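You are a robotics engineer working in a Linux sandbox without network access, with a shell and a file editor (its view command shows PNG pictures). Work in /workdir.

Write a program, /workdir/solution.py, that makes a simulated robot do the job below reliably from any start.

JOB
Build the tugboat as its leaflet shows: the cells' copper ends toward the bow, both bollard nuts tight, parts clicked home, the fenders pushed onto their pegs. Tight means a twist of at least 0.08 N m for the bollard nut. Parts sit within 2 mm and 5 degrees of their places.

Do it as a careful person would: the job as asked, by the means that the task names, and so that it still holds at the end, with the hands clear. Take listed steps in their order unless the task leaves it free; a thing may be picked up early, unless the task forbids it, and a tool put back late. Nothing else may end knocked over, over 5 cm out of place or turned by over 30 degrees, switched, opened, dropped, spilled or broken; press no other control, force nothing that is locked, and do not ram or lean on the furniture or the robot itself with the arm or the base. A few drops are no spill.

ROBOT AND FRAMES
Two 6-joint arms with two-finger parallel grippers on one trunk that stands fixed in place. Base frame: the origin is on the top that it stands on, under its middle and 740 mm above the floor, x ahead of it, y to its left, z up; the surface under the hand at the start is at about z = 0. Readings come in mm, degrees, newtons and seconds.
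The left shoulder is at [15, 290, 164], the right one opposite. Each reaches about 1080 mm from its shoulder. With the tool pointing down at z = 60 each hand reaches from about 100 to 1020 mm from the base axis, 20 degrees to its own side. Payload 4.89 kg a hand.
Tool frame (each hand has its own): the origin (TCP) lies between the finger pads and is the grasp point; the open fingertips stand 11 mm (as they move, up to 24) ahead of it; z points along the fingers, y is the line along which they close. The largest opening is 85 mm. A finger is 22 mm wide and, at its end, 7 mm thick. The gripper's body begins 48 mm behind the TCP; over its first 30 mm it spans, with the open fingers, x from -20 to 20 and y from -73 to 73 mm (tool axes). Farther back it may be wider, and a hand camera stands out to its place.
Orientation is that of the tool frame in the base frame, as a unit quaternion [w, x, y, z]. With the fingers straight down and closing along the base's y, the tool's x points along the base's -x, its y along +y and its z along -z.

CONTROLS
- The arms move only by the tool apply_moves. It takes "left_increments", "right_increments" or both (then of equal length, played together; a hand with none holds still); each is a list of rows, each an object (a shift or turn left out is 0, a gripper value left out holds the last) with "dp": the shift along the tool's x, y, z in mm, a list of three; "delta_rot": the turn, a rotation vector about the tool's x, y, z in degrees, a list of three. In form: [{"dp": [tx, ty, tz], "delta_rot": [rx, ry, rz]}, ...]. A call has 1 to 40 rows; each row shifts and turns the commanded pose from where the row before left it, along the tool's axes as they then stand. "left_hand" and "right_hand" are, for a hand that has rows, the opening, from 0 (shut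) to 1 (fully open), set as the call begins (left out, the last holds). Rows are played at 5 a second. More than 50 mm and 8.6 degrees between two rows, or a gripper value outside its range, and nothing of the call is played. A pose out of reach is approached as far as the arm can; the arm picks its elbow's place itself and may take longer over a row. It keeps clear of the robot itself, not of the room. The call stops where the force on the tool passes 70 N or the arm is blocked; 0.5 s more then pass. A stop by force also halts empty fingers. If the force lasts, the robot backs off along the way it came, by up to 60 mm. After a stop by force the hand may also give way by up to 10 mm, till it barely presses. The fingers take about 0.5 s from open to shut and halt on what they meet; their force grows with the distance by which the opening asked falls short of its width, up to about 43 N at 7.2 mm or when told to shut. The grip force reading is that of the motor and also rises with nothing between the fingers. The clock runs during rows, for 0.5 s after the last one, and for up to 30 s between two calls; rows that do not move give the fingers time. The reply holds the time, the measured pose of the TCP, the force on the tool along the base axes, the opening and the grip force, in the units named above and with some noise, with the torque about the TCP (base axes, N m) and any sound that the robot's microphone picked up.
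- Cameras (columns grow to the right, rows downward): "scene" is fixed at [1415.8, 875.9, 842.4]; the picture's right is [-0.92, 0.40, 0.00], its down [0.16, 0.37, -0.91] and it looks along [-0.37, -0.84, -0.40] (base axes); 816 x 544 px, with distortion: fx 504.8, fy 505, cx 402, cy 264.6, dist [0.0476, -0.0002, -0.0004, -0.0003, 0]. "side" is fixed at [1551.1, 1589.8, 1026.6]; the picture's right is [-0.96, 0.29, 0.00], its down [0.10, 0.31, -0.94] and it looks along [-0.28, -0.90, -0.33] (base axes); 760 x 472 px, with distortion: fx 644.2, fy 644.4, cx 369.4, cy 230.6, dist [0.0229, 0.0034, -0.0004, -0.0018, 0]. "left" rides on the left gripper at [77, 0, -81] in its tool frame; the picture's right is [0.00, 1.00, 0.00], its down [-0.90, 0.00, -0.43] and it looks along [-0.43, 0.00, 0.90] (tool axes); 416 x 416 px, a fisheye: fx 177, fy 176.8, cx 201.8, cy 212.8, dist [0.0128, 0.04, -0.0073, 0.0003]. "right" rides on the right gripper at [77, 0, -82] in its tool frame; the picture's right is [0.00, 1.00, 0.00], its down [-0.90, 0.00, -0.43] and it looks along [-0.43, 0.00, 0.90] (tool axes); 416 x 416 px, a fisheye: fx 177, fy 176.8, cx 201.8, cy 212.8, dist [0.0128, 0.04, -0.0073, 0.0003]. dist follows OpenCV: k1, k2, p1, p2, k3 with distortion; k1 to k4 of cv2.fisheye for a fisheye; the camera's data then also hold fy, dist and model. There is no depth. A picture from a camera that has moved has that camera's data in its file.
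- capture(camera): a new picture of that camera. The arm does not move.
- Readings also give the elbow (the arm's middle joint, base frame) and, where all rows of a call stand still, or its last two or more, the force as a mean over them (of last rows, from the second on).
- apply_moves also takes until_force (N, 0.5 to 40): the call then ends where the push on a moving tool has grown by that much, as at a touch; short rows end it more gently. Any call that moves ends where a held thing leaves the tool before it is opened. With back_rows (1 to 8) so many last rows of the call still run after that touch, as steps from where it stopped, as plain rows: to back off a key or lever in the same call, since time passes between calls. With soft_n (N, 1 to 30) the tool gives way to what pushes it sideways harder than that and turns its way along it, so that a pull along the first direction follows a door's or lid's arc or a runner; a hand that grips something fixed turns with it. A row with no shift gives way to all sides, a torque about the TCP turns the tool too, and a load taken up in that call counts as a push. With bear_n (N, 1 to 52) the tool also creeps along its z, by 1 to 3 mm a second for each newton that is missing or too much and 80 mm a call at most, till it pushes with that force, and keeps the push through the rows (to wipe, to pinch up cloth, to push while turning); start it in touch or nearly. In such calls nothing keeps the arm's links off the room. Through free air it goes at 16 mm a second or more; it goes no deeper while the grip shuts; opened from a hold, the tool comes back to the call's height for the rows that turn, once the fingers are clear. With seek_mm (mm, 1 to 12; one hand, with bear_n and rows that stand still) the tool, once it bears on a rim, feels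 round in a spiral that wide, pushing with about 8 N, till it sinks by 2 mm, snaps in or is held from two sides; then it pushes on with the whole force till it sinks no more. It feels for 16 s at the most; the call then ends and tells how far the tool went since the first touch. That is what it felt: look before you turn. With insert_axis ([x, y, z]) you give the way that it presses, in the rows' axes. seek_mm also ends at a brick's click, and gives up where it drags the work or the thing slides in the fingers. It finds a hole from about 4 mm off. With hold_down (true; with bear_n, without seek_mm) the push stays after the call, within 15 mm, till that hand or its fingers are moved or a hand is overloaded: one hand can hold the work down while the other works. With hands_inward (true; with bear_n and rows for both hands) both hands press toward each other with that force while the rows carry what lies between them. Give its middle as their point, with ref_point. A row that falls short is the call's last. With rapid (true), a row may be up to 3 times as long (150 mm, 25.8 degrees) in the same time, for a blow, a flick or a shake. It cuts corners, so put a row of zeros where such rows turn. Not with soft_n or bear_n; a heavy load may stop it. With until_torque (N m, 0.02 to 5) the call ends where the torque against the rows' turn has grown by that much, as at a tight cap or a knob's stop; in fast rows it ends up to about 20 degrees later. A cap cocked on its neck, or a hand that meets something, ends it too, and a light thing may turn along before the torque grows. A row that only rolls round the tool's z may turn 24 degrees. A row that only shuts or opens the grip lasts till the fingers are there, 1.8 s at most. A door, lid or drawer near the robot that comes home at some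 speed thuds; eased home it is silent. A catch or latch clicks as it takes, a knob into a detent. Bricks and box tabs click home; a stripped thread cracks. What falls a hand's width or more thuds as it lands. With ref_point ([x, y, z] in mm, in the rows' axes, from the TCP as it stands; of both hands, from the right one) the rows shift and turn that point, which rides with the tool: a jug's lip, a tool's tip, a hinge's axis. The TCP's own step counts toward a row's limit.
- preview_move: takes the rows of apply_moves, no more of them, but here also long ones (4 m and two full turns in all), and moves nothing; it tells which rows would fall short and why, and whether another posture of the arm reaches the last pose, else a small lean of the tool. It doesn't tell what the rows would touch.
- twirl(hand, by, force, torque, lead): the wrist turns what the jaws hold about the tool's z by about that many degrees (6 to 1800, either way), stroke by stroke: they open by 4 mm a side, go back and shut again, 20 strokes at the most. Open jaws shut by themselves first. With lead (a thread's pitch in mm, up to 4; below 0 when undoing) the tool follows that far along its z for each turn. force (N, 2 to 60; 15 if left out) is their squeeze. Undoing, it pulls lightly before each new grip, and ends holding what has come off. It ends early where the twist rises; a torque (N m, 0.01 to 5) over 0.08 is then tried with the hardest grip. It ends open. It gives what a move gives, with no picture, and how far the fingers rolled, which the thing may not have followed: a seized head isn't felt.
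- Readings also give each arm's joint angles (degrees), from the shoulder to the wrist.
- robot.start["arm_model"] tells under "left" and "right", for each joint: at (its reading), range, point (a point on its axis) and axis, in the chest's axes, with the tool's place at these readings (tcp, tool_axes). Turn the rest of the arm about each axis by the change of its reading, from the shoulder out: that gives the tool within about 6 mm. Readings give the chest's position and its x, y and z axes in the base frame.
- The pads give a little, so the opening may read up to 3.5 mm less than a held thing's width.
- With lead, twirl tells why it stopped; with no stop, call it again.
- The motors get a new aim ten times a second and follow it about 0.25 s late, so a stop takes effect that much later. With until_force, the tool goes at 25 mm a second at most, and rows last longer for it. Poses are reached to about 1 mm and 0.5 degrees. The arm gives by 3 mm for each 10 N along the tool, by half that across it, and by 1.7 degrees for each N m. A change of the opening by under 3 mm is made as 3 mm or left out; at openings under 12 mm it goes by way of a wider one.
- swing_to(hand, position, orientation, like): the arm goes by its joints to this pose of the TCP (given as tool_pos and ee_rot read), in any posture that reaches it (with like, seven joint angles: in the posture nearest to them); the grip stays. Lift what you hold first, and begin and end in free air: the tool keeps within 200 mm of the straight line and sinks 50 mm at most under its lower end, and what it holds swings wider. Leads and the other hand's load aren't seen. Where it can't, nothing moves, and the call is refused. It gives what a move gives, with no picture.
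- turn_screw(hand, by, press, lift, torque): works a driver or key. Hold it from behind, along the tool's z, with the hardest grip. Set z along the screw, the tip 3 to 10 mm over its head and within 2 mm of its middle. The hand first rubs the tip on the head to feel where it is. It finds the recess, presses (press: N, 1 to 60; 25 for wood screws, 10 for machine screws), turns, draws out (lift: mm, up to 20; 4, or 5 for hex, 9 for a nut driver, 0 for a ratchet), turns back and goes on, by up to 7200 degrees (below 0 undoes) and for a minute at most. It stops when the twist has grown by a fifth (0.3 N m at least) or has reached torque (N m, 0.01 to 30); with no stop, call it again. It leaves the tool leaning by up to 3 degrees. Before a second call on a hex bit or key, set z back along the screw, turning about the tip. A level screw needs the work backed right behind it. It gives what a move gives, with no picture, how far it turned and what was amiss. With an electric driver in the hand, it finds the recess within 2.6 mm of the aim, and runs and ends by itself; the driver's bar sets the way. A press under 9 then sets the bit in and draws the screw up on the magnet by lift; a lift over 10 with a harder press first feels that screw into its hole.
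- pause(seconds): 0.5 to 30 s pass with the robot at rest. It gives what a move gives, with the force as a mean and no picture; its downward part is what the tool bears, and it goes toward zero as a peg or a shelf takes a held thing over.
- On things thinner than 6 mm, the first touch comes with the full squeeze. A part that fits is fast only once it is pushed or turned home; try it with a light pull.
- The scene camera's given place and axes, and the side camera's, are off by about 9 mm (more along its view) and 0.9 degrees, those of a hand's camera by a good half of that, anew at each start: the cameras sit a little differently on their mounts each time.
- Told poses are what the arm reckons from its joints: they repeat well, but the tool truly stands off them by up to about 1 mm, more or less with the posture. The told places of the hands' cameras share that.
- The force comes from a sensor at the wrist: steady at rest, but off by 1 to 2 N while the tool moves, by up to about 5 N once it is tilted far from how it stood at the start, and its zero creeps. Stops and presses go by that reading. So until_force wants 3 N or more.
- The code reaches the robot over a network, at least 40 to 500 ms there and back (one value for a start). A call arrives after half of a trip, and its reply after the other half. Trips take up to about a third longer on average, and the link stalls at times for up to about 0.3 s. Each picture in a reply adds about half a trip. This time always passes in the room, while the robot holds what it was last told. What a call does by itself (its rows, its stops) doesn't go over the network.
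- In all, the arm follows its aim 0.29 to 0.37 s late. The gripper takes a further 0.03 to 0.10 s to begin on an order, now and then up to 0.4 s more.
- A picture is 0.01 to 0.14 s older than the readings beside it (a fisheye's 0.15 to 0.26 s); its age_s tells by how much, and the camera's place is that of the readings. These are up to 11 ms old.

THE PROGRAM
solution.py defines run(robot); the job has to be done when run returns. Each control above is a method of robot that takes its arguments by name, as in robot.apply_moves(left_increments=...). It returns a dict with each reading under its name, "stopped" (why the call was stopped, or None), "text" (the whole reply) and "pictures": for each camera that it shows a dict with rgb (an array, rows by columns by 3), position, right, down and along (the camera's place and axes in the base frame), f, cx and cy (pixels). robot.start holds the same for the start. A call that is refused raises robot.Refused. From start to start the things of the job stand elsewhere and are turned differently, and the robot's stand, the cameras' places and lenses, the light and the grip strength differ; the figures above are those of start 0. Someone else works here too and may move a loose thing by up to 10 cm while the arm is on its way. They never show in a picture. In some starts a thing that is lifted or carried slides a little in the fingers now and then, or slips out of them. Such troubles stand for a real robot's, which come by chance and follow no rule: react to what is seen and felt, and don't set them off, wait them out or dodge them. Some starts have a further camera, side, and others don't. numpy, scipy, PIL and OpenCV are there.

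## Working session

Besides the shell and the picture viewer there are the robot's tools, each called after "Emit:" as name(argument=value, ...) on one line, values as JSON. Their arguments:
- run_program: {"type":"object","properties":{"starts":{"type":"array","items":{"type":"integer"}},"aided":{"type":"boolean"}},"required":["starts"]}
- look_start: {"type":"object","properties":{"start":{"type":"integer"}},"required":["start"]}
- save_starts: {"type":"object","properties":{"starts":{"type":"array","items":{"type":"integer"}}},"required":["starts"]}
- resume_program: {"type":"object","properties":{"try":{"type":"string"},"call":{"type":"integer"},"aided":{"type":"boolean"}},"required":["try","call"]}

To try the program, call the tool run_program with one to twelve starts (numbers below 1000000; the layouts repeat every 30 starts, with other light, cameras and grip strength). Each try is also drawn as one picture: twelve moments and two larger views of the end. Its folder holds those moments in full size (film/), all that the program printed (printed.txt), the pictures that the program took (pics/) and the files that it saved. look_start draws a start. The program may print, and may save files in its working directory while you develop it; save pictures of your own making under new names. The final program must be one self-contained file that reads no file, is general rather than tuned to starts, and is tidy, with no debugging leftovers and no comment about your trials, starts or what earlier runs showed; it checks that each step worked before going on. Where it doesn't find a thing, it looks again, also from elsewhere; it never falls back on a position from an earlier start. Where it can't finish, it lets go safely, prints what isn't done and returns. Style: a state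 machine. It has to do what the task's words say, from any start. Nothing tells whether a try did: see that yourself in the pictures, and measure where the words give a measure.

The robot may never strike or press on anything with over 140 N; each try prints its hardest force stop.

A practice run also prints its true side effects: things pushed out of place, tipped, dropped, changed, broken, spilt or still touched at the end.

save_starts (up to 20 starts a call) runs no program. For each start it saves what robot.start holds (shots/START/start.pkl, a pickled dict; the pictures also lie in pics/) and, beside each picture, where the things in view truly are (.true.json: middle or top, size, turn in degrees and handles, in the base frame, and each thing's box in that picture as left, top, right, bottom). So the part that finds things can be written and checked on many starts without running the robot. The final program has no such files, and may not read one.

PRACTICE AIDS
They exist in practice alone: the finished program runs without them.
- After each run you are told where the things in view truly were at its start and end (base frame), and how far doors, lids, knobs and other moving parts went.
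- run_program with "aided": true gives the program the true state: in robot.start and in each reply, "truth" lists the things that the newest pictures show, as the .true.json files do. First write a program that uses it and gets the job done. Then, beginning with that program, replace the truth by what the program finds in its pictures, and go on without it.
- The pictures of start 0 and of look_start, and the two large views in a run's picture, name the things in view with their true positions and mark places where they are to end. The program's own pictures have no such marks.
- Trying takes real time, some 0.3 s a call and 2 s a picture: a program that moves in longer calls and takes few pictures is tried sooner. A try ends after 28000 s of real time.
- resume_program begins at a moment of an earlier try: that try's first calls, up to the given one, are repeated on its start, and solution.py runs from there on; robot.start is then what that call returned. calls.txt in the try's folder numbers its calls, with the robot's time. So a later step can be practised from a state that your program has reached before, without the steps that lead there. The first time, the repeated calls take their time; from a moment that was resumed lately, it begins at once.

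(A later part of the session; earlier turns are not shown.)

```bash
cd /workdir && cat src/60_shop.py
```

```text
# ---------------------------------------------------------------------------------------------
# What is known to be on the bench, and getting about over it
# ---------------------------------------------------------------------------------------------

CRUISE, FARTHEST_ACROSS = 62.0, 270.0
LENS = (77, 0, -81)
BOARD = turn(EY, 30) @ shift(77.5, 0, -135), (3, 210, 150)
PROP = turn(EY, -17) @ shift(152, 0, -106), (3, 125, 108)


def from_board(points):
    """How far points of the leaflet's frame are from its board and the prop behind that."""
    return np.min([np.linalg.norm(np.maximum(np.abs(carry(frame, points)) - half, 0), axis=1)
                   for frame, half in (BOARD, PROP)], axis=0)


class Shop(Body):
    """The robot among the things that it has seen."""

    def __init__(self, robot):
        super().__init__(robot)
        self.boat = None
        self.fixtures = {}
        self.loose = []

    def others(self, *without):
        things = [self.boat, *self.fixtures.values(), *self.loose]
        return [thing.placed for thing in things if thing and thing not in without]

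    def arm_gap(self, hand, tool, caution=1.0, slid=0.0):
        """How far the arm, but for the fingers, keeps from the leaflet slid so far. Minus infinity out of reach."""
        posture = hand.posture(tool, 10 + 35 * caution)
        if posture is None or abs(posture[0]) > 175 - 10 * caution or hand.side * tool[1, 3] < -FARTHEST_ACROSS:
            return -np.inf
        if LEAFLET not in self.fixtures:
            return np.inf
        centres, radii = posture[1][:, :3], posture[1][:, 3]
        arm = slice(-len(HAND_BALLS))
        by_boat = np.linalg.norm((centres - self.boat.pose[:3, 3])[:, :2], axis=1) < 120
        if (centres[:, 2] - radii < np.where(by_boat, self.boat.kind.shape.corners[:, 2].max() + 25, 60))[arm].any():
            return -np.inf
        return (from_board(carry(inverse(self.fixtures[LEAFLET].pose), centres) - slid * EY) - radii)[:-1].min()

    def apart(self, hand, tool, theirs):
        """How far the arms keep from each other with their tools at these poses."""
        postures = hand.posture(tool), self.other(hand).posture(theirs)
        if None in postures:
            return np.inf
        (_, a), (_, b) = postures
        return (cdist(a[:, :3], b[:, :3]) - a[:, 3:] - b[:, 3]).min()

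    def free_way(self, hand, start, goal, opening):
        """The corners of a way up, across and down to a pose, or None. A part is carried as low as can be."""
        shapes = [(gripper(round(opening)), np.eye(4))] + ([hand.load.placed] if hand.load else [])
        floor, others = CRUISE * (np.linalg.norm((goal - start)[:2, 3]) > 70 and not hand.load), self.others()
        allowed = min(5.0, *(self.arm_gap(hand, tool, 0) - 3 for tool in (start, goal)))

        def clear(tool):
            return (self.arm_gap(hand, tool, 0.1) > allowed and self.apart(hand, tool, self.other(hand).pose) > 8
                    and all(carry(tool @ place, shape.corners)[:, 2].min() > floor
                            and gap(shape, tool @ place, others, 14) > 12 for shape, place in shapes))

        for level in min(start[2, 3], goal[2, 3]) + np.arange(0, 450, 15):
            up, over = (raised(pose, max(level - pose[2, 3], 0)) for pose in (start, goal))
            if clear(up) and clear(over) and all(map(clear, hand.line(up, over, 30))):
                return [up, over, goal]
        return None

    def travel(self, hand, goal, opening=None):
        """Go to a pose by a free way, if need be by way of the hand's own side of the bench."""
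        wide = hand.opening if opening is None else opening
        ways = [self.free_way(hand, hand.pose, goal, wide)]
        if None in ways:
            via = stance((470, hand.side * 220, 300), 0)
            ways = [self.free_way(hand, hand.pose, via, wide), self.free_way(hand, via, goal, wide)]
        if None in ways:
            raise Trouble(f"no free way for the {hand.name} hand")
        step = 22 if hand.load else 45
        for up, over, end in ways:
            if up[2, 3] > hand.pose[2, 3] + 1:
                self.go(hand, hand.line(hand.pose, up, step))
            down = [over] + hand.line(over, end, step) if over[2, 3] > end[2, 3] + 1 else []
            self.go(hand, hand.line(hand.pose, over, step) + down, opening)

    def home(self, hand, slid=0.0):
        """The arm's room and the pose as far to its own side as the leaflet allows, also when slid so far."""
        homes = [stance((x, hand.side * y, z), 0) for x, y, z in (
            (480, 500, 300), (500, 440, 380), (520, 390, 460), (540, 350, 520), (520, 310, 540))]
        rooms = [min(self.arm_gap(hand, home), self.arm_gap(hand, home, slid=slid), 25) for home in homes]
        return max(rooms), homes[np.argmax(rooms)]

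    def park(self, hand, slid=0.0):
        _, home = self.home(hand, slid)
        if np.linalg.norm((hand.pose - home)[:3, 3]) > 10:
            self.travel(hand, home)

    def vantage(self, hand, point, tool, others):
        """A pose to look at a point from: the one given, or that leant or raised to where there is room."""
        leans = [turn(EZ, 0)] + [turn(axis, by) for by in (10, 20, 30)
                                 for axis in (-EY, hand.side * EX, unit(hand.side * EX - EY))]
        for height, lean in itertools.product((0, 30, 70), leans):
            leant = shift(*point + height * EZ) @ lean @ shift(*-point) @ tool
            eye = carry(leant, LENS)
            if self.arm_gap(hand, leant) > 10 and gap(gripper(WIDEST), leant, self.others(), 14) > 12 and (
                    sight(eye, unit(point - eye)[None], others)[0][0] > np.linalg.norm(point - eye) - 8):
                return leant
        return None

    def look(self, hand, aims, past=()):
        """Pictures from such poses as there is room for, with a free sight past some things.

        An aim holds the arguments of stance.
        """
        self.park(self.other(hand))
        views = []
        for aim in aims:
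            tool = self.vantage(hand, np.array(aim[0], float), stance(*aim), past)
            if tool is not None:
                self.travel(hand, tool, WIDEST)
                views.append(self.snap(hand))
        return views
```

```bash
cd /workdir && cat src/80_states.py
```

```text
# ---------------------------------------------------------------------------------------------
# The state machine
# ---------------------------------------------------------------------------------------------

MOST_SETBACKS = 16
LIGHT_PUSH, FIRM_PUSH, HARDEST_PUSH = 15.0, 30.0, 50.0
NUT_PITCH, NUT_TORQUE, NUT_LEAD = 1.5, 0.14, 20.5


class Builder(Planner):
    """Each state is a method that does one step, checks it and returns the next state."""

    def __init__(self, robot):
        super().__init__(robot)
        self.todo = list(SEATS)
        self.setbacks = self.surveys = self.presses = self.fumbles = self.proud = 0
        self.hand = self.part = self.origin = self.fitted = self.pushed = self.doubted = self.attempt = None
        self.wide, self.phantoms, self.leaflet_home = [], [], None
        self.hindered = self.tight = self.sought = self.inspected = False
        self.resume = self.wake

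    @property
    def seat(self):
        return self.todo[0]

    @property
    def way(self):
        return self.boat.pose[:3, :3] @ self.seat.way

    @property
    def wanted(self):
        return Counter(seat.kind for seat in self.todo)

    def boat_but(self, seats):
        return boat_with([seat for seat in SEATS if seat not in seats])

    def handy(self, point):
        """The hand that gets over a point more easily."""
        return min(self.hands, key=lambda hand: (self.strain(hand, stance(point + 55 * EZ, 0))
                                                 + 0.3 * (hand is not self.hand), -hand.side * point[1]))

    def close_ups(self, point, back, past, slants=((-80, 22), (0, -10), (80, 22))):
        """Pictures of a place from several sides, taken by the hand that gets there best."""
        hand = self.hand = self.handy(point)
        slants = sorted(slants, reverse=bool(heading(-hand.pose[:2, 0]) > 0))
        views = self.look(hand, [(point, yaw, tilt, (5, 0, back)) for yaw, tilt in slants], past)
        if len(views) < 2:
            views += self.look(hand, [(point, yaw, 0, (60, 0, back + 30)) for yaw in (-45, 45)])
        if len(views) < 2:
            raise Trouble("there is no room to look")
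        return views

    def track_boat(self, views, shape, others):
        """Bring the boat's pose up to date."""
        finds = []
        for reach in (1, 4, 10, 35):
            pose = climb(shape, self.boat.pose, views, reach * np.array([1, 1, 0, 0, 0, 0.6]), others, 3 + reach // 4)
            pose = fit(shape, pose, views, (1, 1, 0.02, 0.01, 0.01, 1), others)
            total, most = scores(shape, pose, views, others=others)
            finds.append((total[0] * (1 - 0.001 * reach), most, pose))
            total, most, pose = max(finds, key=lambda find: find[0])
            if reach >= 10 and total > (0.2 if self.sought else 0.4) * most:
                self.boat.pose = pose
                return
        raise Strayed("the boat is not where it was")

    def seated_tool(self, back=0.0):
        """Where the tool is when the part in it stands so far short of its seat."""
        return shift(*-back * self.way) @ self.boat.pose @ self.fitted @ self.hand.grasp.tool

    def shortfall(self):
        return float((self.seated_tool() - self.hand.pose)[:3, 3] @ self.way)

    def let_go(self, hand, way=-EZ):
        """Open the fingers a little and draw them away, first back along the way that they came."""
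        load, hand.load = hand.load, None
        self.still(hand, 2, hand.grasp.width + OPEN_TO_LEAVE)
        part = Thing(load.kind, hand.pose @ load.pose)
        if way[2] > -0.5:
            self.go(hand, hand.line(hand.pose, shift(*-16 * way) @ hand.pose, 5))
        self.lift(hand, 30)
        return part

    def slide_leaflet(self, to):
        """Push the leaflet along its length with shut fingers till it stands at some y, and see that it does."""
        leaflet = self.fixtures[LEAFLET]
        for tolerance in (10, 15, 15):
            start, by = leaflet.pose, to - leaflet.pose[1, 3]
            if abs(by) < tolerance:
                return
            hand = self.right if by > 0 else self.left
            tool = shift(-72, hand.side * 210, 130) @ turn(EY, 35) @ stance(
                (0, 0, 0), -90 * hand.side, -10, (-11, 0, tip_lead(0) - 18))
            beside = shift(y=18 * hand.side) @ tool
            self.park(self.other(hand), by)
            self.travel(hand, start @ beside @ shift(z=-60), 0)
            self.feel(hand, start @ beside)
            self.feel(hand, start @ shift(y=by) @ tool, 25)
            leaflet.pose = start @ shift(y=(inverse(start) @ hand.pose - tool)[1, 3])
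            for pose in (beside, beside @ shift(z=-60)):
                self.go(hand, hand.line(hand.pose, leaflet.pose @ pose, 15))
            views = self.look(hand, [((x, leaflet.pose[1, 3] + hand.side * y, 300), 0, -30)
                                     for x, y in ((460, 150), (500, 0))])
            for rough in (1, 1, 0.4):
                leaflet.pose = climb(LEAFLET.shape, leaflet.pose, views, rough * np.array([15, 45, 0, 0, 0, 4]))
        if abs(to - leaflet.pose[1, 3]) > 25:
            raise Trouble("the leaflet does not slide")

    # Getting to know the bench

    def wake(self):
        for hand in self.hands:
            self.go(hand, hand.line(hand.pose, raised(hand.pose, max(340 - hand.pose[2, 3], 1)), 45))
        for hand in sorted(self.hands, key=lambda hand: -hand.side * hand.pose[1, 3]):
            self.travel(hand, stance((500, hand.side * 240, 340), 0), WIDEST)
        return self.find_hull

    def find_hull(self):
        """Find the hull and the things round it roughly, from high up."""
        for x in (0, 60, -50):
            self.wide = []
            for hand in self.hands:
                for place, tilt in (((540 + x, hand.side * 180, 260), 0), ((440 + x, hand.side * 240, 300), -30)):
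                    self.travel(hand, stance(place, 0, tilt))
                    self.wide.append(self.snap(hand))
            pose = find_boat(HULL, Patch(self.wide, (500, 0), (250, 400), []), [])
            if pose is not None:
                self.boat = Thing(HULL, pose)
                self.note_fixtures()
                return self.calibrate
        raise Trouble("the hull is nowhere to be seen")

    def note_fixtures(self):
        for hand in self.hands:
            balance([view for view in self.wide if view.camera is hand.camera], shift(*self.boat.pose[:3, 3] + 62 * EX))
        found = find_fixtures(self.boat.pose, self.wide)[1:]
        self.fixtures = {kind: Thing(kind, pose) for kind, (_, pose) in zip((WORKMAT, BENCHTOP, LEAFLET), found)}

    def calibrate(self):
        """Learn how each camera sits on its hand, from views all round the hull."""
        for hand in self.hands:
            point = self.boat.pose[:3, 3] + 30 * EZ
            views = self.look(hand, [(point, -hand.side * yaw, tilt, seen_at) for yaw, tilt, seen_at in (
                (-80, 0, (30, 0, 85)), (0, 20, (10, 30, 95)), (0, -20, (50, -40, 105)), (90, 0, (0, 0, 80)),
                (80, 10, (80, 40, 95)), (130, -20, (20, -30, 90)), (170, 15, (60, 0, 110)))])
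            if len(views) < 4:
                raise Trouble("there is no room to look at the hull")
            self.boat.pose = calibrate(HULL.shape, self.boat.pose, views)
            if rate(HULL, self.boat.pose, views, [])[1] < 0.5:
                raise Trouble("the views of the hull do not agree")
            self.wide += views[-1:]
        self.note_fixtures()
        self.wide, self.resume = [], self.choose
        return self.survey

    def survey(self):
        """Look the whole bench over for the parts still wanted, each time from other places."""
        mat, views = self.fixtures[WORKMAT].pose, []
        yaw, height, out = ((0, 130, 0), (70, 120, 40), (-70, 150, 80))[self.surveys % 3]
        self.surveys += 1
        for hand in sorted(self.hands, key=lambda hand: abs(hand.pose[1, 3])):
            views += self.look(hand, [((mat[0, 3] + dx * way, mat[1, 3] + hand.side * dy, 0), yaw, 0, (77, 0, height))
                                      for dy, way in ((100, 1), (240, -1), (370 + out, 1)) for dx in (-125, 0, 125)])
        others = self.others(*self.loose)
        patch = Patch(views, mat[:2, 3] + (10, 0), (200 + out, 480 + out), others, aboard=self.last_seen is not None)
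        self.loose, self.bumps = take_stock(self.wanted, patch, mat, others, self.phantoms), []
        return self.choose

    def slide_needed(self):
        """How far the leaflet has to go for the arms to get to the next part, or to where it may lie."""
        places = [(thing.middle, 3 if thing.kind is self.seat.kind else 0) for thing in self.loose]
        if not any(weight for _, weight in places):
            places.append((carry(self.fixtures[WORKMAT].pose, (150, 350 * (-1) ** self.surveys, 0)), 3))

        def want(place, by):
            hand = self.left if place[1] > 0 else self.right
            room = max(self.arm_gap(hand, stance(place + 20 * EZ, 0, tilt), slid=by) for tilt in (0, -25))
            return np.clip(18 - room, 0, 60)

        if all(want(place, 0) < 8 for place, weight in places if weight):
            return 0
        slides = [0] + [by for by in range(-200, 201, 10) if abs(self.fixtures[LEAFLET].pose[1, 3] + by) < 150
                        and abs(by) > 10 and self.home(self.left if by > 0 else self.right, by)[0] > 10]
        return min(slides, key=lambda by: sum((weight + 0.2) * want(place, by) for place, weight in places)
                   + 0.05 * abs(by) + 10 * bool(by))

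    def make_room(self):
        """Slide the leaflet out of an arm's way. It is put back at the end."""
        y = self.fixtures[LEAFLET].pose[1, 3]
        self.leaflet_home = y if self.leaflet_home is None else self.leaflet_home
        self.setbacks, self.hindered = self.setbacks + 1, False
        self.slide_leaflet(y + self.slide_needed())
        return self.choose

    def seek_boat(self):
        """Seek the boat round the place where it was, from high up."""
        hand, (x, y), views = self.hand, self.boat.pose[:2, 3], []
        for dx, dy in ((40, -70), (120, 0), (40, 70)):
            self.travel(hand, stance((x + dx, y + dy, 300), 0))
            views.append(self.snap(hand))
        others = self.others(self.boat)
        pose = find_boat(self.boat.kind, Patch(views, (x, y), (150, 150), others), others)
        if pose is None:
            raise Strayed("the boat is nowhere to be seen")
        self.boat.pose, self.sought = pose, np.linalg.norm((pose - self.boat.pose)[:3, 3]) < 5
        return self.route if hand.load else self.resume

    # Taking a part

    def choose(self):
        if not self.todo:
            return None if self.inspected else self.inspect
        parts = [thing for thing in self.loose if thing.kind is self.seat.kind]
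        if self.hindered and self.slide_needed():
            return self.make_room
        if not parts:
            self.setbacks, self.hindered = self.setbacks + 2, True
        if not parts or self.bumps:
            return self.survey
        self.part = min(parts, key=lambda part: self.strain(self.handy(part.middle), stance(part.middle, 0)))
        return self.examine

    def examine(self):
        """Look at the part closely, to see what it is, how it lies and just where the mat is there."""
        part, mat = self.part, self.fixtures[WORKMAT]
        try:
            views = self.close_ups(part.middle, 28 + 0.9 * part.kind.shape.radius, self.others(part))
        except Trouble:
            if self.doubt(part, 1):
                self.loose.remove(part)
            raise
        mat.pose = fit(WORKMAT.shape, mat.pose, views, (2, 2, 1e-4, 1e-4, 1e-4, 0.2), self.others(mat), (4, 3, 2))
        others = self.others(part)
        open_to = self.wanted - Counter(FENDER for thing in self.loose if thing.kind is FENDER and thing is not part)
        rivals = [kind for group in ALIKE if part.kind in group for kind in group if open_to[kind] or kind is part.kind]
        finds = recognise(rivals, part.middle * (1, 1, 0), views, others, part)
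        share, self.part = max(finds, key=lambda find: find[0])
        self.loose.remove(part)
        if share * credit(self.part, self.phantoms) < self.part.kind.sure * (0.4 if self.doubts(self.part, 8) else 1):
            self.last_seen = part.middle
            self.doubt(self.part, 8)
            return self.hunt
        self.part.pose = scrutinise(self.part, views, others)
        self.part.pose = level_out(self.part, views, others)
        self.loose = [thing for thing in self.loose if not thing.overlaps(self.part)]
        self.proud, aside = self.misfit(self.part)
        if self.part.kind is self.seat.kind and aside < 3.5 and (
                self.proud < 9 if self.part.kind is NUT else self.pushed and abs(self.proud) < 3.5):
            return self.judge
        self.loose.append(self.part)
        if self.part.kind is not self.seat.kind:
            return self.choose
        if np.linalg.norm(self.part.middle - part.middle) > 25:
            self.setbacks += 1
            return self.examine
        return self.pick

    def doubts(self, part, within):
        """Whether a find at this place has been doubted once already."""
        return self.doubted is not None and np.linalg.norm(self.doubted - part.middle) < within

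    def doubt(self, part, within):
        """Doubt a find. Returns whether it was doubted before, in which case its place loses credit."""
        again, self.doubted = self.doubts(part, within), part.middle
        self.phantoms += [part.middle] * bool(again)
        return again

    def misfit(self, part):
        """How far a part stands out of its seat, and how far it is out of line with it."""
        place = Thing(self.seat.kind, self.boat.pose @ self.seat.pose)
        off = place.middle - part.middle
        askew = np.radians(mismatch(part.kind, place.pose, part.pose)) * part.kind.shape.radius
        return off @ self.way, np.hypot(np.linalg.norm(np.cross(off, self.way)), askew)

    def hunt(self):
        """Seek a part round the place where it was last seen."""
        self.setbacks, self.resume = self.setbacks + 1, self.choose
        hand, others = self.handy(self.last_seen), self.others()
        views = self.look(hand, [((self.last_seen[0] + dx, self.last_seen[1] + dy, 0), 0, 0, (77, 0, 135))
                                 for dx, dy in ((-65, -65), (65, -65), (65, 65), (-65, 65))])
        patches = [Patch(views, self.last_seen[:2], (half, half), others, aboard=True) for half in (45, 150)]
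        found = search({self.seat.kind: 1}, patches, others, self.phantoms)
        self.loose += found
        if not found:
            return self.choose
        self.part = found[0]
        return self.examine

    def pick(self):
        part, others = self.part, self.others(self.part)
        plan = self.choose_grasp(part, self.seat) if self.fumbles < 3 else None
        if plan is None:
< truncated lines 294-358 >
        self.pushed = self.hand, self.hand.load
        self.part = self.let_go(self.hand)
        self.proud, aside = self.misfit(self.part)
        if aside > 8:
            self.loose.append(self.part)
            raise Trouble(f"the {self.part.kind.name} sticks in the boat")
        self.fitted = inverse(self.boat.pose) @ shift(*self.proud * self.way) @ self.part.pose
        return self.judge

    def clear_part(self):
        """Nudge a part that is hemmed in out to where the fingers have room."""
        self.hand, tool, stroke = hand, _, _ = self.nudging(self.part)
        self.setbacks += 1
        self.shunned.append((hand, tool))
        self.park(self.other(hand))
        self.travel(hand, raised(tool, 18), 0)
        self.settle(hand, raised(tool, 10), 0.6)
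        self.feel(hand, tool, 3)
        self.play(hand, hand.line(hand.pose, shift(*stroke) @ hand.pose, 2), until_force=12)
        self.part.pose = shift(*0.7 * stroke) @ self.part.pose
        self.lift(hand, 30)
        return self.examine

    def hold(self, hand, load, grasp):
        hand.load, hand.grasp = load, Grasp(inverse(load.pose), grasp.width, grasp.opening)

    def route(self):
        """Take the part to its seat if the hand can set it there as it holds it."""
        cost, pose = self.seating(self.hand, self.hand.grasp, self.seat, self.others(), DETOUR + 2 * TURN_OVER)
        if pose is None or self.place_to_lay(cost)[1] is not None:
            return self.lay_down
        self.fitted = inverse(self.boat.pose) @ pose
        return self.align

    def place_to_lay(self, limit, foresee=False):
        hand, others = self.hand, self.others()
        spots = self.free_spots(hand, hand.pose[:3, 3], others)
        return self.laying(hand, hand.grasp, self.seat, spots, others, limit, foresee)

    def lay_down(self):
        """Set the part on the mat, turned toward the way that it has to stand, or else back where it first lay."""
        hand, (_, pose) = self.hand, self.place_to_lay(np.inf, foresee=True)
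        if pose is None and self.origin:
            _, pose = self.easiest(hand, hand.grasp, guises(self.origin.kind, self.origin.pose), np.inf, lambda *_: 0)
        if pose is None:
            raise Trouble(f"no room to lay the {hand.load.kind.name} down")
        self.setbacks, self.resume = self.setbacks + 1, self.choose
        tool = pose @ hand.grasp.tool
        self.shunned.append((hand, tool))
        self.travel(hand, raised(tool, 20))
        self.feel(hand, raised(tool, -1.5), 3.5)
        if hand.pose[2, 3] > tool[2, 3] + 4 and len(self.bumps) < 2:
            self.bumps.append(pose[:3, 3])
            self.lift(hand, 25)
            return self.lay_down
        self.part, self.laid = self.let_go(hand), self.laid + 1
        self.loose.append(self.part)
        return self.examine

    # Seating it

    def slip(self, view):
        """Bring the part's place in the fingers up to date. Returns how far it has slid."""
        hand, others = self.hand, self.others()
        shape, before, axes = hand.load.kind.shape, view.tool @ hand.load.pose, view.tool[:3, :3]
        pose = climb(shape, before, [view], (0.3, 0, 3, 0, 4, 0), others, axes=axes)
        (old, most), (new, _) = (scores(shape, place, [view], others=others) for place in (before, pose))
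        self.report = (new[0] - old[0]) / most, old[0] / most, (carry(pose, shape.middle) - carry(before, shape.middle)) @ axes, spin(inverse(before) @ pose)  # DEV
        if new[0] - old[0] < 0.33 * most:
            pose = before
        view.carried.append((shape, pose))
        self.hold(hand, Thing(hand.load.kind, inverse(view.tool) @ pose), hand.grasp)
        return np.linalg.norm(carry(pose, shape.corners) - carry(before, shape.corners), axis=1).max()

    def align(self):
        """Bring the part over its seat, and see how it lies in the fingers and how the boat stands."""
        hand, seat, views = self.hand, self.seat, []
        aside = 110 * self.boat.pose[:3, 1] * np.sign(self.boat.pose[0, 1]) * (seat.kind is DECK)
        for offset in (aside + 45 * EZ, 0 * EZ):
            self.travel(hand, shift(*offset) @ self.seated_tool(seat.entry + 8))
            views.append(self.snap(hand))
            if self.slip(views[-1]) > 4:
                return self.lay_down
            self.track_boat(views, self.boat.kind.shape, self.others(self.boat))
        self.presses, self.sought = 0, False
        return self.insert

    def shove(self, zero, force, **options):
        """Push the part along its way, unless it has clicked. Returns whether it sticks on the rim of its seat."""
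        if not self.clicked:
            self.bear(self.hand, self.way, force, **options)
            self.ease(self.hand, self.way, zero)
        return not self.clicked and self.shortfall() > 0.6 * self.seat.entry

    def insert(self):
        """Push the part in. The other hand backs the boat against a push from the side."""
        hand, seat = self.hand, self.seat
        if seat.kind is FENDER:
            helper, (_, pose) = self.other(hand), self.backing(hand, self.seated_tool(), seat)
            if pose is None:
                raise Trouble("the other hand can't back the boat")
            self.travel(helper, shift(*8 * self.way) @ pose, 0)
            self.settle(helper, pose, 0.6)
        self.settle(hand, self.seated_tool(min(seat.entry + 3, self.shortfall())))
        zero, self.clicked, self.pushed, self.resume = hand.force, False, (hand, hand.load), self.check
        force = {NUT: 5, SLUG: 5, FENDER: LIGHT_PUSH + 10 * self.presses}.get(seat.kind, FIRM_PUSH)
        self.feel(hand, self.seated_tool(-3))
        stuck = self.shove(zero, force) and self.shove(zero, max(force, 8), seek_mm=4)
        if seat.kind not in (NUT, FENDER) and not (stuck and seat.kind is MAST):
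            stuck = self.shove(zero, HARDEST_PUSH)
        if seat.kind is FENDER:
            self.play(helper, helper.line(helper.pose, shift(*12 * self.way) @ helper.pose, 5))
        if stuck:
            self.play(hand, hand.line(hand.pose, shift(*-(seat.entry + 5) * self.way) @ hand.pose, 4))
            raise Trouble(f"the {seat.name} does not go in")
        if seat.kind is NUT:
            return self.start_nut
        self.let_go(hand, self.way)
        return self.check

    def twirl(self, hand, degrees, torque):
        return self.note(self.robot.twirl(hand=hand.name, by=degrees, force=15, torque=torque, lead=NUT_PITCH))

    def start_nut(self):
        self.hand.load = None
        self.twirl(self.hand, 450, 0.05)
        self.proud = self.shortfall()
        return self.tighten

    def tighten(self):
        """One hand holds the deck down at the far end while the other screws the nut tight."""
        grip = stance(carry(self.boat.pose @ self.seat.pose, self.proud * EZ), 0, 0, (0, 0, NUT_LEAD))
        side = np.sign(grip[1, 3] - self.boat.pose[1, 3])
        hand = next(hand for hand in self.hands if hand.side == side)
        helper = self.other(hand)
        if hand is not self.hand or self.presses:
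            self.park(helper)
            self.travel(hand, raised(grip, 25), 32)
            self.settle(hand, grip)
        self.hand = hand
        place = carry(self.boat.pose, (-79 if self.seat.pose[0, 3] > 0 else 68, 0, DECK_TOP))
        rest = stance(place, 90 * side, 12, (11, 0, tip_lead(0)))
        self.travel(helper, raised(rest, 10), 0)
        self.feel(helper, raised(rest, -4))
        self.bear(helper, -EZ, 10, hold_down=True)
        for _ in range(4):
            stopped = self.twirl(hand, 1080, NUT_TORQUE)
            if stopped:
                break
        self.tight = "torque" in (stopped or "")
        self.lift(hand, 30)
        self.lift(helper, 30)
        return self.check

    def sitting(self, seat, place, views, others):
        """How far a part stands out of its place, or None if it isn't in line with it; and its pose."""
        shape, axes = seat.kind.shape, self.boat.pose[:3, :3]
        lined = climb(shape, place, views, np.r_[3 * np.abs(seat.way), 0, 0, 0], others, 3, axes=axes)
        lined = fit(shape, lined, views, np.r_[0.3 + np.abs(seat.way), 1, 1, 1], others, axes=axes)
        free = fit(shape, climb(shape, lined, views, (1.5, 1.5, 3, 4, 4, 4), others), views, (1, 1, 1, 2, 2, 2), others)
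        turned = fit(shape, end_for_end(seat.kind, free), views, (1, 1, 1, 2, 2, 2), others)
        shares = [total[0] / (most + 10) for total, most in (scores(shape, pose, views, others=others)
                                                             for pose in (lined, free, turned))]
        if shares.pop() > shares[1] + 0.04 and not (seat.kind.round or seat.kind.twins):
            return None, turned
        offs = [(carry(pose, shape.middle) - carry(place, shape.middle)) @ axes for pose in (lined, free)]
        askew = np.linalg.norm(np.cross(offs[1], seat.way)) > 2.5 or mismatch(seat.kind, free, place) > 12
        self.report = offs, mismatch(seat.kind, free, place), shares  # DEV
        if max(shares) < 0.12 or offs[0] @ seat.way > 5 or askew and shares[1] > shares[0] + 0.1:
            return None, free
        return -offs[0] @ seat.way, free if shares[1] > shares[0] + 0.02 else lined

    def check(self):
        """See whether the part is home."""
        seat = self.seat
        shape, place = seat.kind.shape, self.boat.pose @ seat.pose
        views = self.close_ups(carry(place, shape.middle), 50 + 0.4 * shape.radius, self.others(), ((-70, 5), (70, 5)))
        self.track_boat(views, self.boat.kind.shape if seat.kind is not DECK else self.boat_but(self.todo[1:]).shape,
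                        self.others(self.boat) + [(shape, place)] * (seat.kind is not DECK))
        self.proud, pose = self.sitting(seat, self.boat.pose @ seat.pose, views, self.others())
        self.part = Thing(seat.kind, pose)
        return self.judge

    def judge(self):
        """Tick the part off, or drive it further, or take it up again."""
        seat = self.seat
        firm = {NUT: self.tight, FENDER: True}.get(seat.kind, self.clicked or self.presses)
        if self.proud is not None and self.proud < 1.6 + 0.7 * self.presses and firm:
            return self.tick_off
        if self.proud is not None and self.presses < 2:
            self.presses += 1
            return {NUT: self.tighten, FENDER: self.regrip}.get(seat.kind, self.press)
        self.setbacks, self.resume = self.setbacks + 1, self.choose
        self.loose.append(self.part)
        return self.examine if self.proud is None else self.pick

    def regrip(self):
        """Take hold of the part again, to push it further."""
        self.hand, load = self.pushed
        hand = self.hand
        self.park(self.other(hand))
        self.travel(hand, self.seated_tool(self.proud + 16), hand.grasp.opening)
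        self.settle(hand, self.seated_tool(self.proud))
        self.still(hand, 2, 0)
        hand.load = load
        return self.insert

    def press(self):
        """Push the part home with the fingertips: shut, or astride the top of the mast."""
        hand, seat = self.hand, self.seat
        place, opening = self.boat.pose @ seat.pose, 8 * (seat.kind is MAST)
        middle, top = carry(place, seat.kind.shape.middle), carry(place, seat.kind.shape.corners)[:, 2].max()
        tool = stance(middle, 90 * -hand.side, 0, (0, 0, tip_lead(opening)))
        self.travel(hand, raised(tool, top - middle[2] + seat.entry + 3), opening)
        if not self.feel(hand, tool):
            raise Trouble(f"the fingers did not meet the {seat.name}")
        self.bear(hand, -EZ, HARDEST_PUSH)
        self.lift(hand, 30)
        return self.check

    def tick_off(self):
        self.todo.pop(0)
        self.boat.kind = self.boat_but(self.todo)
        self.setbacks = self.presses = self.laid = 0
        self.shunned, self.phantoms, self.origin, self.pushed, self.resume = [], [], None, None, self.choose
        self.hindered = self.tight = self.clicked = self.sought = False
        return self.choose

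    def inspect(self):
        """Look the finished boat over from all sides. An outer part that is gone has to be fitted again."""
        point = self.boat.pose[:3, 3] + 70 * EZ
        views = self.close_ups(point, 135, (), ((-90, 0), (0, 0), (90, 0), (170, 0)))
        self.track_boat(views, self.boat.kind.shape, self.others(self.boat))
        for seat in SEATS:
            if seat.kind in (NUT, WINCH, RING, MAST, FENDER):
                others = self.others(self.boat) + [(self.boat_but([seat]).shape, self.boat.pose)]
                total, most = scores(seat.kind.shape, self.boat.pose @ seat.pose, views, others=others)
                self.todo += [seat] * bool(total[0] < -0.1 * most - 5)
        self.boat.kind, self.inspected = self.boat_but(self.todo), True
        return self.choose

    # When things go wrong, and the end

    def recover(self):
        """Draw the hands up out of whatever they met, and take the step up again."""
        self.shunned += [self.attempt] if self.attempt else []
        self.attempt = None
        for hand in self.hands:
            if hand.pose[2, 3] < 200:
                self.lift(hand, 40)
        return self.lay_down if self.hand and self.hand.load else self.resume

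    def after(self, trouble):
        """The state that follows a step that went wrong."""
        self.setbacks, self.hindered = self.setbacks + 1, not isinstance(trouble, (Slipped, Strayed))
        if isinstance(trouble, Slipped):
            self.resume = self.check if self.resume == self.check else self.hunt
        return self.seek_boat if isinstance(trouble, Strayed) else self.recover

    def set_down(self):
        """Lower what is still held onto a free place of the mat, or else where the hand is."""
        hand = self.hand
        with contextlib.suppress(Trouble):
            while hand and hand.load:
                self.lay_down()
        if hand and hand.load:
            self.feel(hand, raised(hand.pose, -hand.pose[2, 3]))
            hand.load = None
            self.still(hand, 2, hand.opening + OPEN_TO_LEAVE)
            self.lift(hand, 60)

    def put_leaflet_back(self):
        if self.leaflet_home is not None:
            self.slide_leaflet(self.leaflet_home)

    def withdraw(self):
        for hand in self.hands:
            self.park(hand)


def run(robot):
    builder = Builder(robot)
    state = builder.wake
    while state and builder.setbacks <= MOST_SETBACKS:
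        try:
            state = state()
        except (Trouble, robot.Refused) as trouble:
            print(f"Setback ({state.__name__}): {trouble}.")
            state = builder.after(trouble)
    for state in (builder.set_down, builder.put_leaflet_back, builder.withdraw):
        try:
            state()
        except (Trouble, robot.Refused) as trouble:
            print(f"Not done ({state.__name__}): {trouble}.")
    if builder.todo:
        print("Not fitted:", ", ".join(seat.name for seat in builder.todo))
```

```bash
cd /workdir && cat src/50_arm.py; ls runs/038_start94 runs/038_start113; ls shots
```

```text
# ---------------------------------------------------------------------------------------------
# The arms
# ---------------------------------------------------------------------------------------------

UPPER_ARM, FOREARM, WRIST_LINK, WRIST_BACK, SIDESTEP = 425.0, 392.0, 100.0, 242.0, 134.0
GIVE = 0.27
DOWN = turn(EY, 180)
HAND_BALLS = np.array([(0, 0, -190, 42), (0, 0, -150, 42), (0, 0, -110, 45), (75, 0, -102, 28),
                       (-40, 0, -100, 27), (0, 40, -75, 36), (0, -40, -75, 36), (0, 0, -10, 40)], float)


class Trouble(Exception):
    """A step did not go as it should."""


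class Slipped(Trouble):
    """A hand has lost what it held."""


class Strayed(Trouble):
    """The boat is not where it was."""


def stance(point, yaw, tilt=0.0, seen_at=(0, 0, 0)):
    """A pose of the tool that has a point at a place of its own frame. Tilt lowers the camera."""
    return shift(*point) @ turn(EZ, yaw) @ turn(EY, -tilt) @ DOWN @ shift(*-np.array(seen_at, float))


def way_in(tool):
    """The steepest way down that keeps to the plane of the pads."""
    return unit(tool[2, 1] * tool[:3, 1] - EZ)


def gap(shape, pose, others, limit):
    """How far a placed shape is from other (shape, pose) pairs, if that is under the limit."""
    least, corners = limit, carry(pose, shape.corners)
    low, high = corners.min(0) - limit, corners.max(0) + limit
    for other, place in others:
        theirs = carry(place, other.corners)
        if (theirs.min(0) < high).all() and (theirs.max(0) > low).all():
            points = carry(inverse(pose) @ place, other.cloud)
            near = ((points > shape.corners.min(0) - limit) & (points < shape.corners.max(0) + limit)).all(1)
            least = min(least, shape.distance(points[near]).min(initial=limit))
            near = ((corners > theirs.min(0) - limit) & (corners < theirs.max(0) + limit)).all(1)
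            least = min(least, other.distance(carry(inverse(place), corners[near])).min(initial=limit))
    return least


class Hand:
    """One arm with its gripper and camera, and its latest readings."""

    def __init__(self, name, side, start):
        self.name, self.side, self.camera = name, side, Camera()
        self.base = np.add(start["arm_model"][name]["point"][0], start["chest position"])
        self.load = self.grasp = None
        self.read(start)

    def read(self, reply):
        w, *xyz = reply[f"{self.name}_ee_rot"]
        self.pose = shift(*reply[f"{self.name}_tool_pos"])
        self.pose[:3, :3] = Rotation.from_quat([*xyz, w]).as_matrix()
        self.opening = reply[f"{self.name}_grip_width"]
        self.force = np.array(reply[f"{self.name}_contact_force"])

    def posture(self, tool, spare=8.0):
        """The wrist's roll and balls that cover the arm at a pose, or None where it has no reach to spare."""
        wrist = tool[:3, 3] - WRIST_BACK * tool[:3, 2] - self.base
        if np.hypot(*wrist[:2]) < 2 * SIDESTEP:
            return None
        swing = np.arctan2(wrist[1], wrist[0]) + self.side * np.arcsin(SIDESTEP / np.hypot(*wrist[:2]))
        ahead, left = np.array([np.cos(swing), np.sin(swing), 0]), np.array([-np.sin(swing), np.cos(swing), 0])
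        link = np.cross(tool[:3, 2], left)
        knuckle = wrist - WRIST_LINK * unit(link)
        reach = np.hypot(knuckle @ ahead, knuckle[2])
        if np.linalg.norm(link) < 0.45 or not 200 < reach < UPPER_ARM + FOREARM - spare:
            return None
        lift = np.arctan2(knuckle[2], knuckle @ ahead) + np.arccos(
            (reach ** 2 + UPPER_ARM ** 2 - FOREARM ** 2) / (2 * reach * UPPER_ARM))
        elbow, inward = UPPER_ARM * (np.cos(lift) * ahead + np.sin(lift) * EZ), -self.side * SIDESTEP * left
        limbs = ((0.7 * inward, 1.18 * inward, 66, 3), (1.03 * inward, 1.03 * inward + elbow, 66, 18),
                 (1.1 * inward + elbow, elbow, 58, 3), (elbow, knuckle - inward, 40, 10),
                 (knuckle - 1.1 * inward, knuckle + 0.1 * inward, 48, 5),
                 (1.1 * knuckle - 0.1 * wrist, 1.1 * wrist - 0.1 * knuckle, 47, 4))
        balls = [np.linspace([*(self.base + a), r], [*(self.base + b), r], n) for a, b, r, n in limbs]
        balls.append(np.column_stack([carry(tool, HAND_BALLS[:, :3]), HAND_BALLS[:, 3]]))
        return heading([-tool[:3, 0] @ link, -tool[:3, 1] @ link]), np.concatenate(balls)

    def line(self, start, goal, step, turning=8.0):
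        """Poses on the straight way between two, rolled the way that the wrist's range allows."""
        swing = unit(np.cross(start[:3, 2], goal[:3, 2])) * angle(start[:3, 2], goal[:3, 2])
        twist = spin(inverse(turn(swing, 1) @ start) @ goal)[2]

        def at(share):
            pose = turn(swing, share) @ start @ turn(EZ, twist * share)
            pose[:3, 3] = start[:3, 3] + share * (goal - start)[:3, 3]
            return pose

        rolls = [posture[0] for posture in map(self.posture, map(at, np.linspace(0, 1, 5))) if posture]
        if rolls:
            twist += np.unwrap(rolls, period=360)[-1] - rolls[-1]
        count = max(np.linalg.norm((goal - start)[:3, 3]) / step, np.hypot(np.linalg.norm(swing), twist) / turning)
        return [at(share) for share in np.linspace(0, 1, int(count) + 2)[1:]]


class Body:
    """The robot's moves, and the room that they need."""

    def __init__(self, robot):
        self.robot = robot
        self.left, self.right = Hand("left", 1, robot.start), Hand("right", -1, robot.start)
        self.hands = self.left, self.right
        self.clicked, self.last_seen = False, None

    def other(self, hand):
        return self.right if hand is self.left else self.left

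    def note(self, reply):
        for hand in self.hands:
            hand.read(reply)
        for sound in re.findall("snap|click|pop", str(reply.get("heard"))):
            self.clicked = sound != "pop"
        lost = "left the tool" in (reply["stopped"] or "")
        for hand in self.hands:
            if hand.load and (lost or hand.opening < 0.7 * hand.grasp.width - 2.5):
                load, hand.load = hand.load, None
                self.last_seen = carry(hand.pose, load.middle)
                raise Slipped(f"the {load.kind.name} slipped out of the fingers")
        return reply["stopped"]

    def play(self, hand, path, opening=None, **options):
        """Lead a hand through poses. Returns why it was stopped, or None."""
        steps = [inverse(a) @ b for a, b in zip([hand.pose] + path, path)]
        rows = [{"dp": np.round(s[:3, 3], 4).tolist(), "delta_rot": np.round(spin(s), 4).tolist()} for s in steps]
        if opening is not None:
            options[f"{hand.name}_hand"] = float(np.clip(opening / WIDEST, 0, 1))
        for first in range(0, len(rows), 40):
            options[f"{hand.name}_increments"] = rows[first:first + 40]
            stopped = self.note(self.robot.apply_moves(**options))
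            if stopped:
                return stopped
        return None

    def still(self, hand, rows=1, opening=None, **options):
        return self.play(hand, [hand.pose] * rows, opening, **options)

    def go(self, hand, path, opening=None):
        stopped = self.play(hand, path + path[-1:], opening)
        if stopped or np.linalg.norm((hand.pose - path[-1])[:3, 3]) > 20:
            raise Trouble(stopped or f"the {hand.name} hand fell short")

    def settle(self, hand, goal, within=0.3):
        """Get to a nearby pose as exactly as the arm can."""
        for _ in range(4):
            miss = inverse(goal) @ hand.pose
            if np.linalg.norm(miss[:3, 3]) < within and abs(spin(miss)).max() < 0.7 * within:
                break
            self.go(hand, hand.line(hand.pose, goal, 15))

    def lift(self, hand, by):
        """Draw a hand straight up, also from where it bears on something."""
        goal = raised(hand.pose, by)
        for _ in range(2):
            if goal[2, 3] - hand.pose[2, 3] > 3:
                self.play(hand, hand.line(hand.pose, goal, 8) + [goal])

    def feel(self, hand, goal, force=4.0):
        """Go slowly toward a pose. Returns whether something was met on the way."""
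        return bool(self.play(hand, hand.line(hand.pose, goal, 4, 2), until_force=force))

    def bear(self, hand, way, force, **options):
        """Push a way with a force."""
        axis = np.round(way @ hand.pose[:3, :3], 4).tolist()
        return self.still(hand, 12, bear_n=force, insert_axis=axis, **options)

    def ease(self, hand, way, zero):
        """Take a push off again, so that the arm doesn't spring when the fingers open."""
        for _ in range(3):
            push = (zero - hand.force) @ way
            if push > 6:
                goal = shift(*-GIVE * push * way) @ hand.pose
                self.play(hand, hand.line(hand.pose, goal, 4) + [goal])

    def snap(self, hand):
        picture = self.robot.capture(camera=hand.name)["pictures"][hand.name]
        return View(picture, hand.camera, hand.pose, hand.opening)
runs/038_start113:
c0079_0.st
c0150_0.st
c0249_1.st
c0309_1.st
c0407_1.st
c0585_2.st
c0650_3.st
c0683_4.st
calls.txt
film.png
printed.txt
solution.py
trace.txt
v000_l_find_hull.pkl
v001_l_find_hull.pkl
v002_r_find_hull.pkl
v003_r_find_hull.pkl
v004_l_calibrate.pkl
v005_l_calibrate.pkl
v006_l_calibrate.pkl
v007_l_calibrate.pkl
v008_l_calibrate.pkl
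v009_l_calibrate.pkl
v010_l_calibrate.pkl
v011_r_calibrate.pkl
v012_r_calibrate.pkl
v013_r_calibrate.pkl
v014_r_calibrate.pkl
v015_r_calibrate.pkl
v016_r_calibrate.pkl
v017_r_calibrate.pkl
v018_r_survey.pkl
v019_r_survey.pkl
v020_r_survey.pkl
v021_r_survey.pkl
v022_r_survey.pkl
v023_r_survey.pkl
v024_r_survey.pkl
v025_r_survey.pkl
v026_r_survey.pkl
v027_l_survey.pkl
v028_l_survey.pkl
v029_l_survey.pkl
v030_l_survey.pkl
v031_l_survey.pkl
v032_l_survey.pkl
v033_l_survey.pkl
v034_l_survey.pkl
v035_l_survey.pkl
v036_r_examine.pkl
v037_r_examine.pkl
v038_r_examine.pkl
v039_r_pick.pkl
v040_r_examine.pkl
v041_r_examine.pkl
v042_r_examine.pkl
v043_r_pick.pkl
v044_r_hunt.pkl
v045_r_hunt.pkl
v046_r_hunt.pkl
v047_r_hunt.pkl
v048_r_examine.pkl
v049_r_examine.pkl
v050_r_examine.pkl
v051_l_pick.pkl
v052_r_examine.pkl
v053_r_examine.pkl
v054_r_examine.pkl
v055_r_pick.pkl
v056_r_hunt.pkl
v057_r_hunt.pkl
v058_r_hunt.pkl
v059_r_hunt.pkl
v060_r_examine.pkl
v061_r_examine.pkl
v062_r_examine.pkl
v063_r_pick.pkl
v064_l_examine.pkl
v065_l_examine.pkl
v066_l_examine.pkl
v067_l_pick.pkl
v068_l_align.pkl
v069_l_align.pkl
v070_l_check.pkl
v071_l_check.pkl
v072_l_check.pkl
v073_l_check.pkl
v074_r_examine.pkl
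v075_r_examine.pkl
v076_r_examine.pkl
v077_r_hunt.pkl
v078_r_hunt.pkl
v079_r_hunt.pkl
v080_r_hunt.pkl
v081_r_examine.pkl
v082_r_examine.pkl
v083_r_examine.pkl
v084_l_pick.pkl
v085_r_examine.pkl
v086_r_examine.pkl
v087_r_examine.pkl
v088_l_pick.pkl
v089_r_examine.pkl
v090_r_examine.pkl
v091_r_examine.pkl
v092_l_pick.pkl
v093_r_examine.pkl
v094_r_examine.pkl
v095_r_examine.pkl
v096_r_hunt.pkl
v097_r_hunt.pkl
v098_r_hunt.pkl
v099_r_hunt.pkl
v100_r_examine.pkl
v101_r_examine.pkl
v102_r_pick.pkl
v103_r_examine.pkl
v104_r_examine.pkl
v105_r_hunt.pkl
v106_r_hunt.pkl
v107_r_hunt.pkl
v108_r_hunt.pkl
v109_r_examine.pkl
v110_r_examine.pkl
v111_r_examine.pkl
v112_r_hunt.pkl
v113_r_hunt.pkl
v114_r_hunt.pkl
v115_r_hunt.pkl
v116_r_examine.pkl
v117_r_examine.pkl
v118_r_examine.pkl
v119_r_hunt.pkl
v120_r_hunt.pkl
v121_r_hunt.pkl
v122_r_hunt.pkl
v123_r_examine.pkl
v124_r_examine.pkl
v125_r_examine.pkl
v126_r_hunt.pkl
v127_r_hunt.pkl
v128_r_hunt.pkl
v129_r_hunt.pkl
v130_r_examine.pkl
v131_r_examine.pkl
v132_r_examine.pkl
v133_r_pick.pkl
v134_r_examine.pkl
v135_r_examine.pkl
v136_r_examine.pkl
v137_r_examine.pkl
v138_r_examine.pkl
v139_r_examine.pkl
v140_r_hunt.pkl
v141_r_hunt.pkl
v142_r_hunt.pkl
v143_r_hunt.pkl
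v144_r_examine.pkl
v145_r_examine.pkl
v146_r_examine.pkl
v147_r_hunt.pkl
v148_r_hunt.pkl
v149_r_hunt.pkl
v150_r_hunt.pkl
v151_r_examine.pkl
v152_r_examine.pkl
v153_r_pick.pkl
v154_r_pick.pkl
v155_r_hunt.pkl
v156_r_hunt.pkl
v157_r_hunt.pkl
v158_r_hunt.pkl
v159_r_examine.pkl
v160_r_examine.pkl
v161_r_examine.pkl
v162_r_pick.pkl
v163_r_examine.pkl
v164_r_examine.pkl
v165_r_examine.pkl
v166_r_pick.pkl
v167_r_pick.pkl
v168_r_examine.pkl
v169_r_examine.pkl
v170_r_examine.pkl
v171_r_pick.pkl
v172_r_examine.pkl
v173_r_examine.pkl
v174_r_examine.pkl
v175_r_pick.pkl
v176_r_align.pkl
v177_r_align.pkl
v178_r_check.pkl
v179_r_check.pkl
v180_r_check.pkl
v181_r_check.pkl
v182_r_examine.pkl
v183_r_examine.pkl
v184_r_examine.pkl
v185_r_pick.pkl
v186_r_examine.pkl
v187_r_examine.pkl
v188_r_examine.pkl
v189_r_pick.pkl
v190_r_align.pkl
v191_r_align.pkl
v192_r_check.pkl
v193_r_check.pkl
v194_r_check.pkl
v195_r_check.pkl
v196_r_examine.pkl
v197_r_examine.pkl
v198_r_examine.pkl
v199_r_pick.pkl
v200_r_align.pkl
v201_r_align.pkl
v202_r_check.pkl
v203_r_check.pkl
v204_r_examine.pkl
v205_r_examine.pkl
v206_r_examine.pkl
v207_r_pick.pkl
v208_r_hunt.pkl
v209_r_hunt.pkl
v210_r_hunt.pkl
v211_r_hunt.pkl
v212_r_examine.pkl
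v213_r_examine.pkl
v214_r_examine.pkl
v215_r_pick.pkl
v216_r_pick.pkl
v217_r_examine.pkl
v218_r_examine.pkl
v219_r_examine.pkl
v220_r_pick.pkl
v221_r_examine.pkl
v222_r_examine.pkl
v223_r_examine.pkl
v224_r_pick.pkl
v225_r_align.pkl
v226_r_align.pkl
v227_r_check.pkl
v228_r_check.pkl

runs/038_start94:
calls.txt
film.png
printed.txt
solution.py
trace.txt
0
1
10
11
12
13
14
15
16
17
18
19
2
20
21
22
23
24
25
26
27
28
29
3
4
5
6
7
8
9
```

Emit:
save_starts(starts=[94])

```text
shots/94: start.pkl, pics/000_scene.true.json, pics/000_right.true.json, pics/000_left.true.json, pics/000_side.true.json
```

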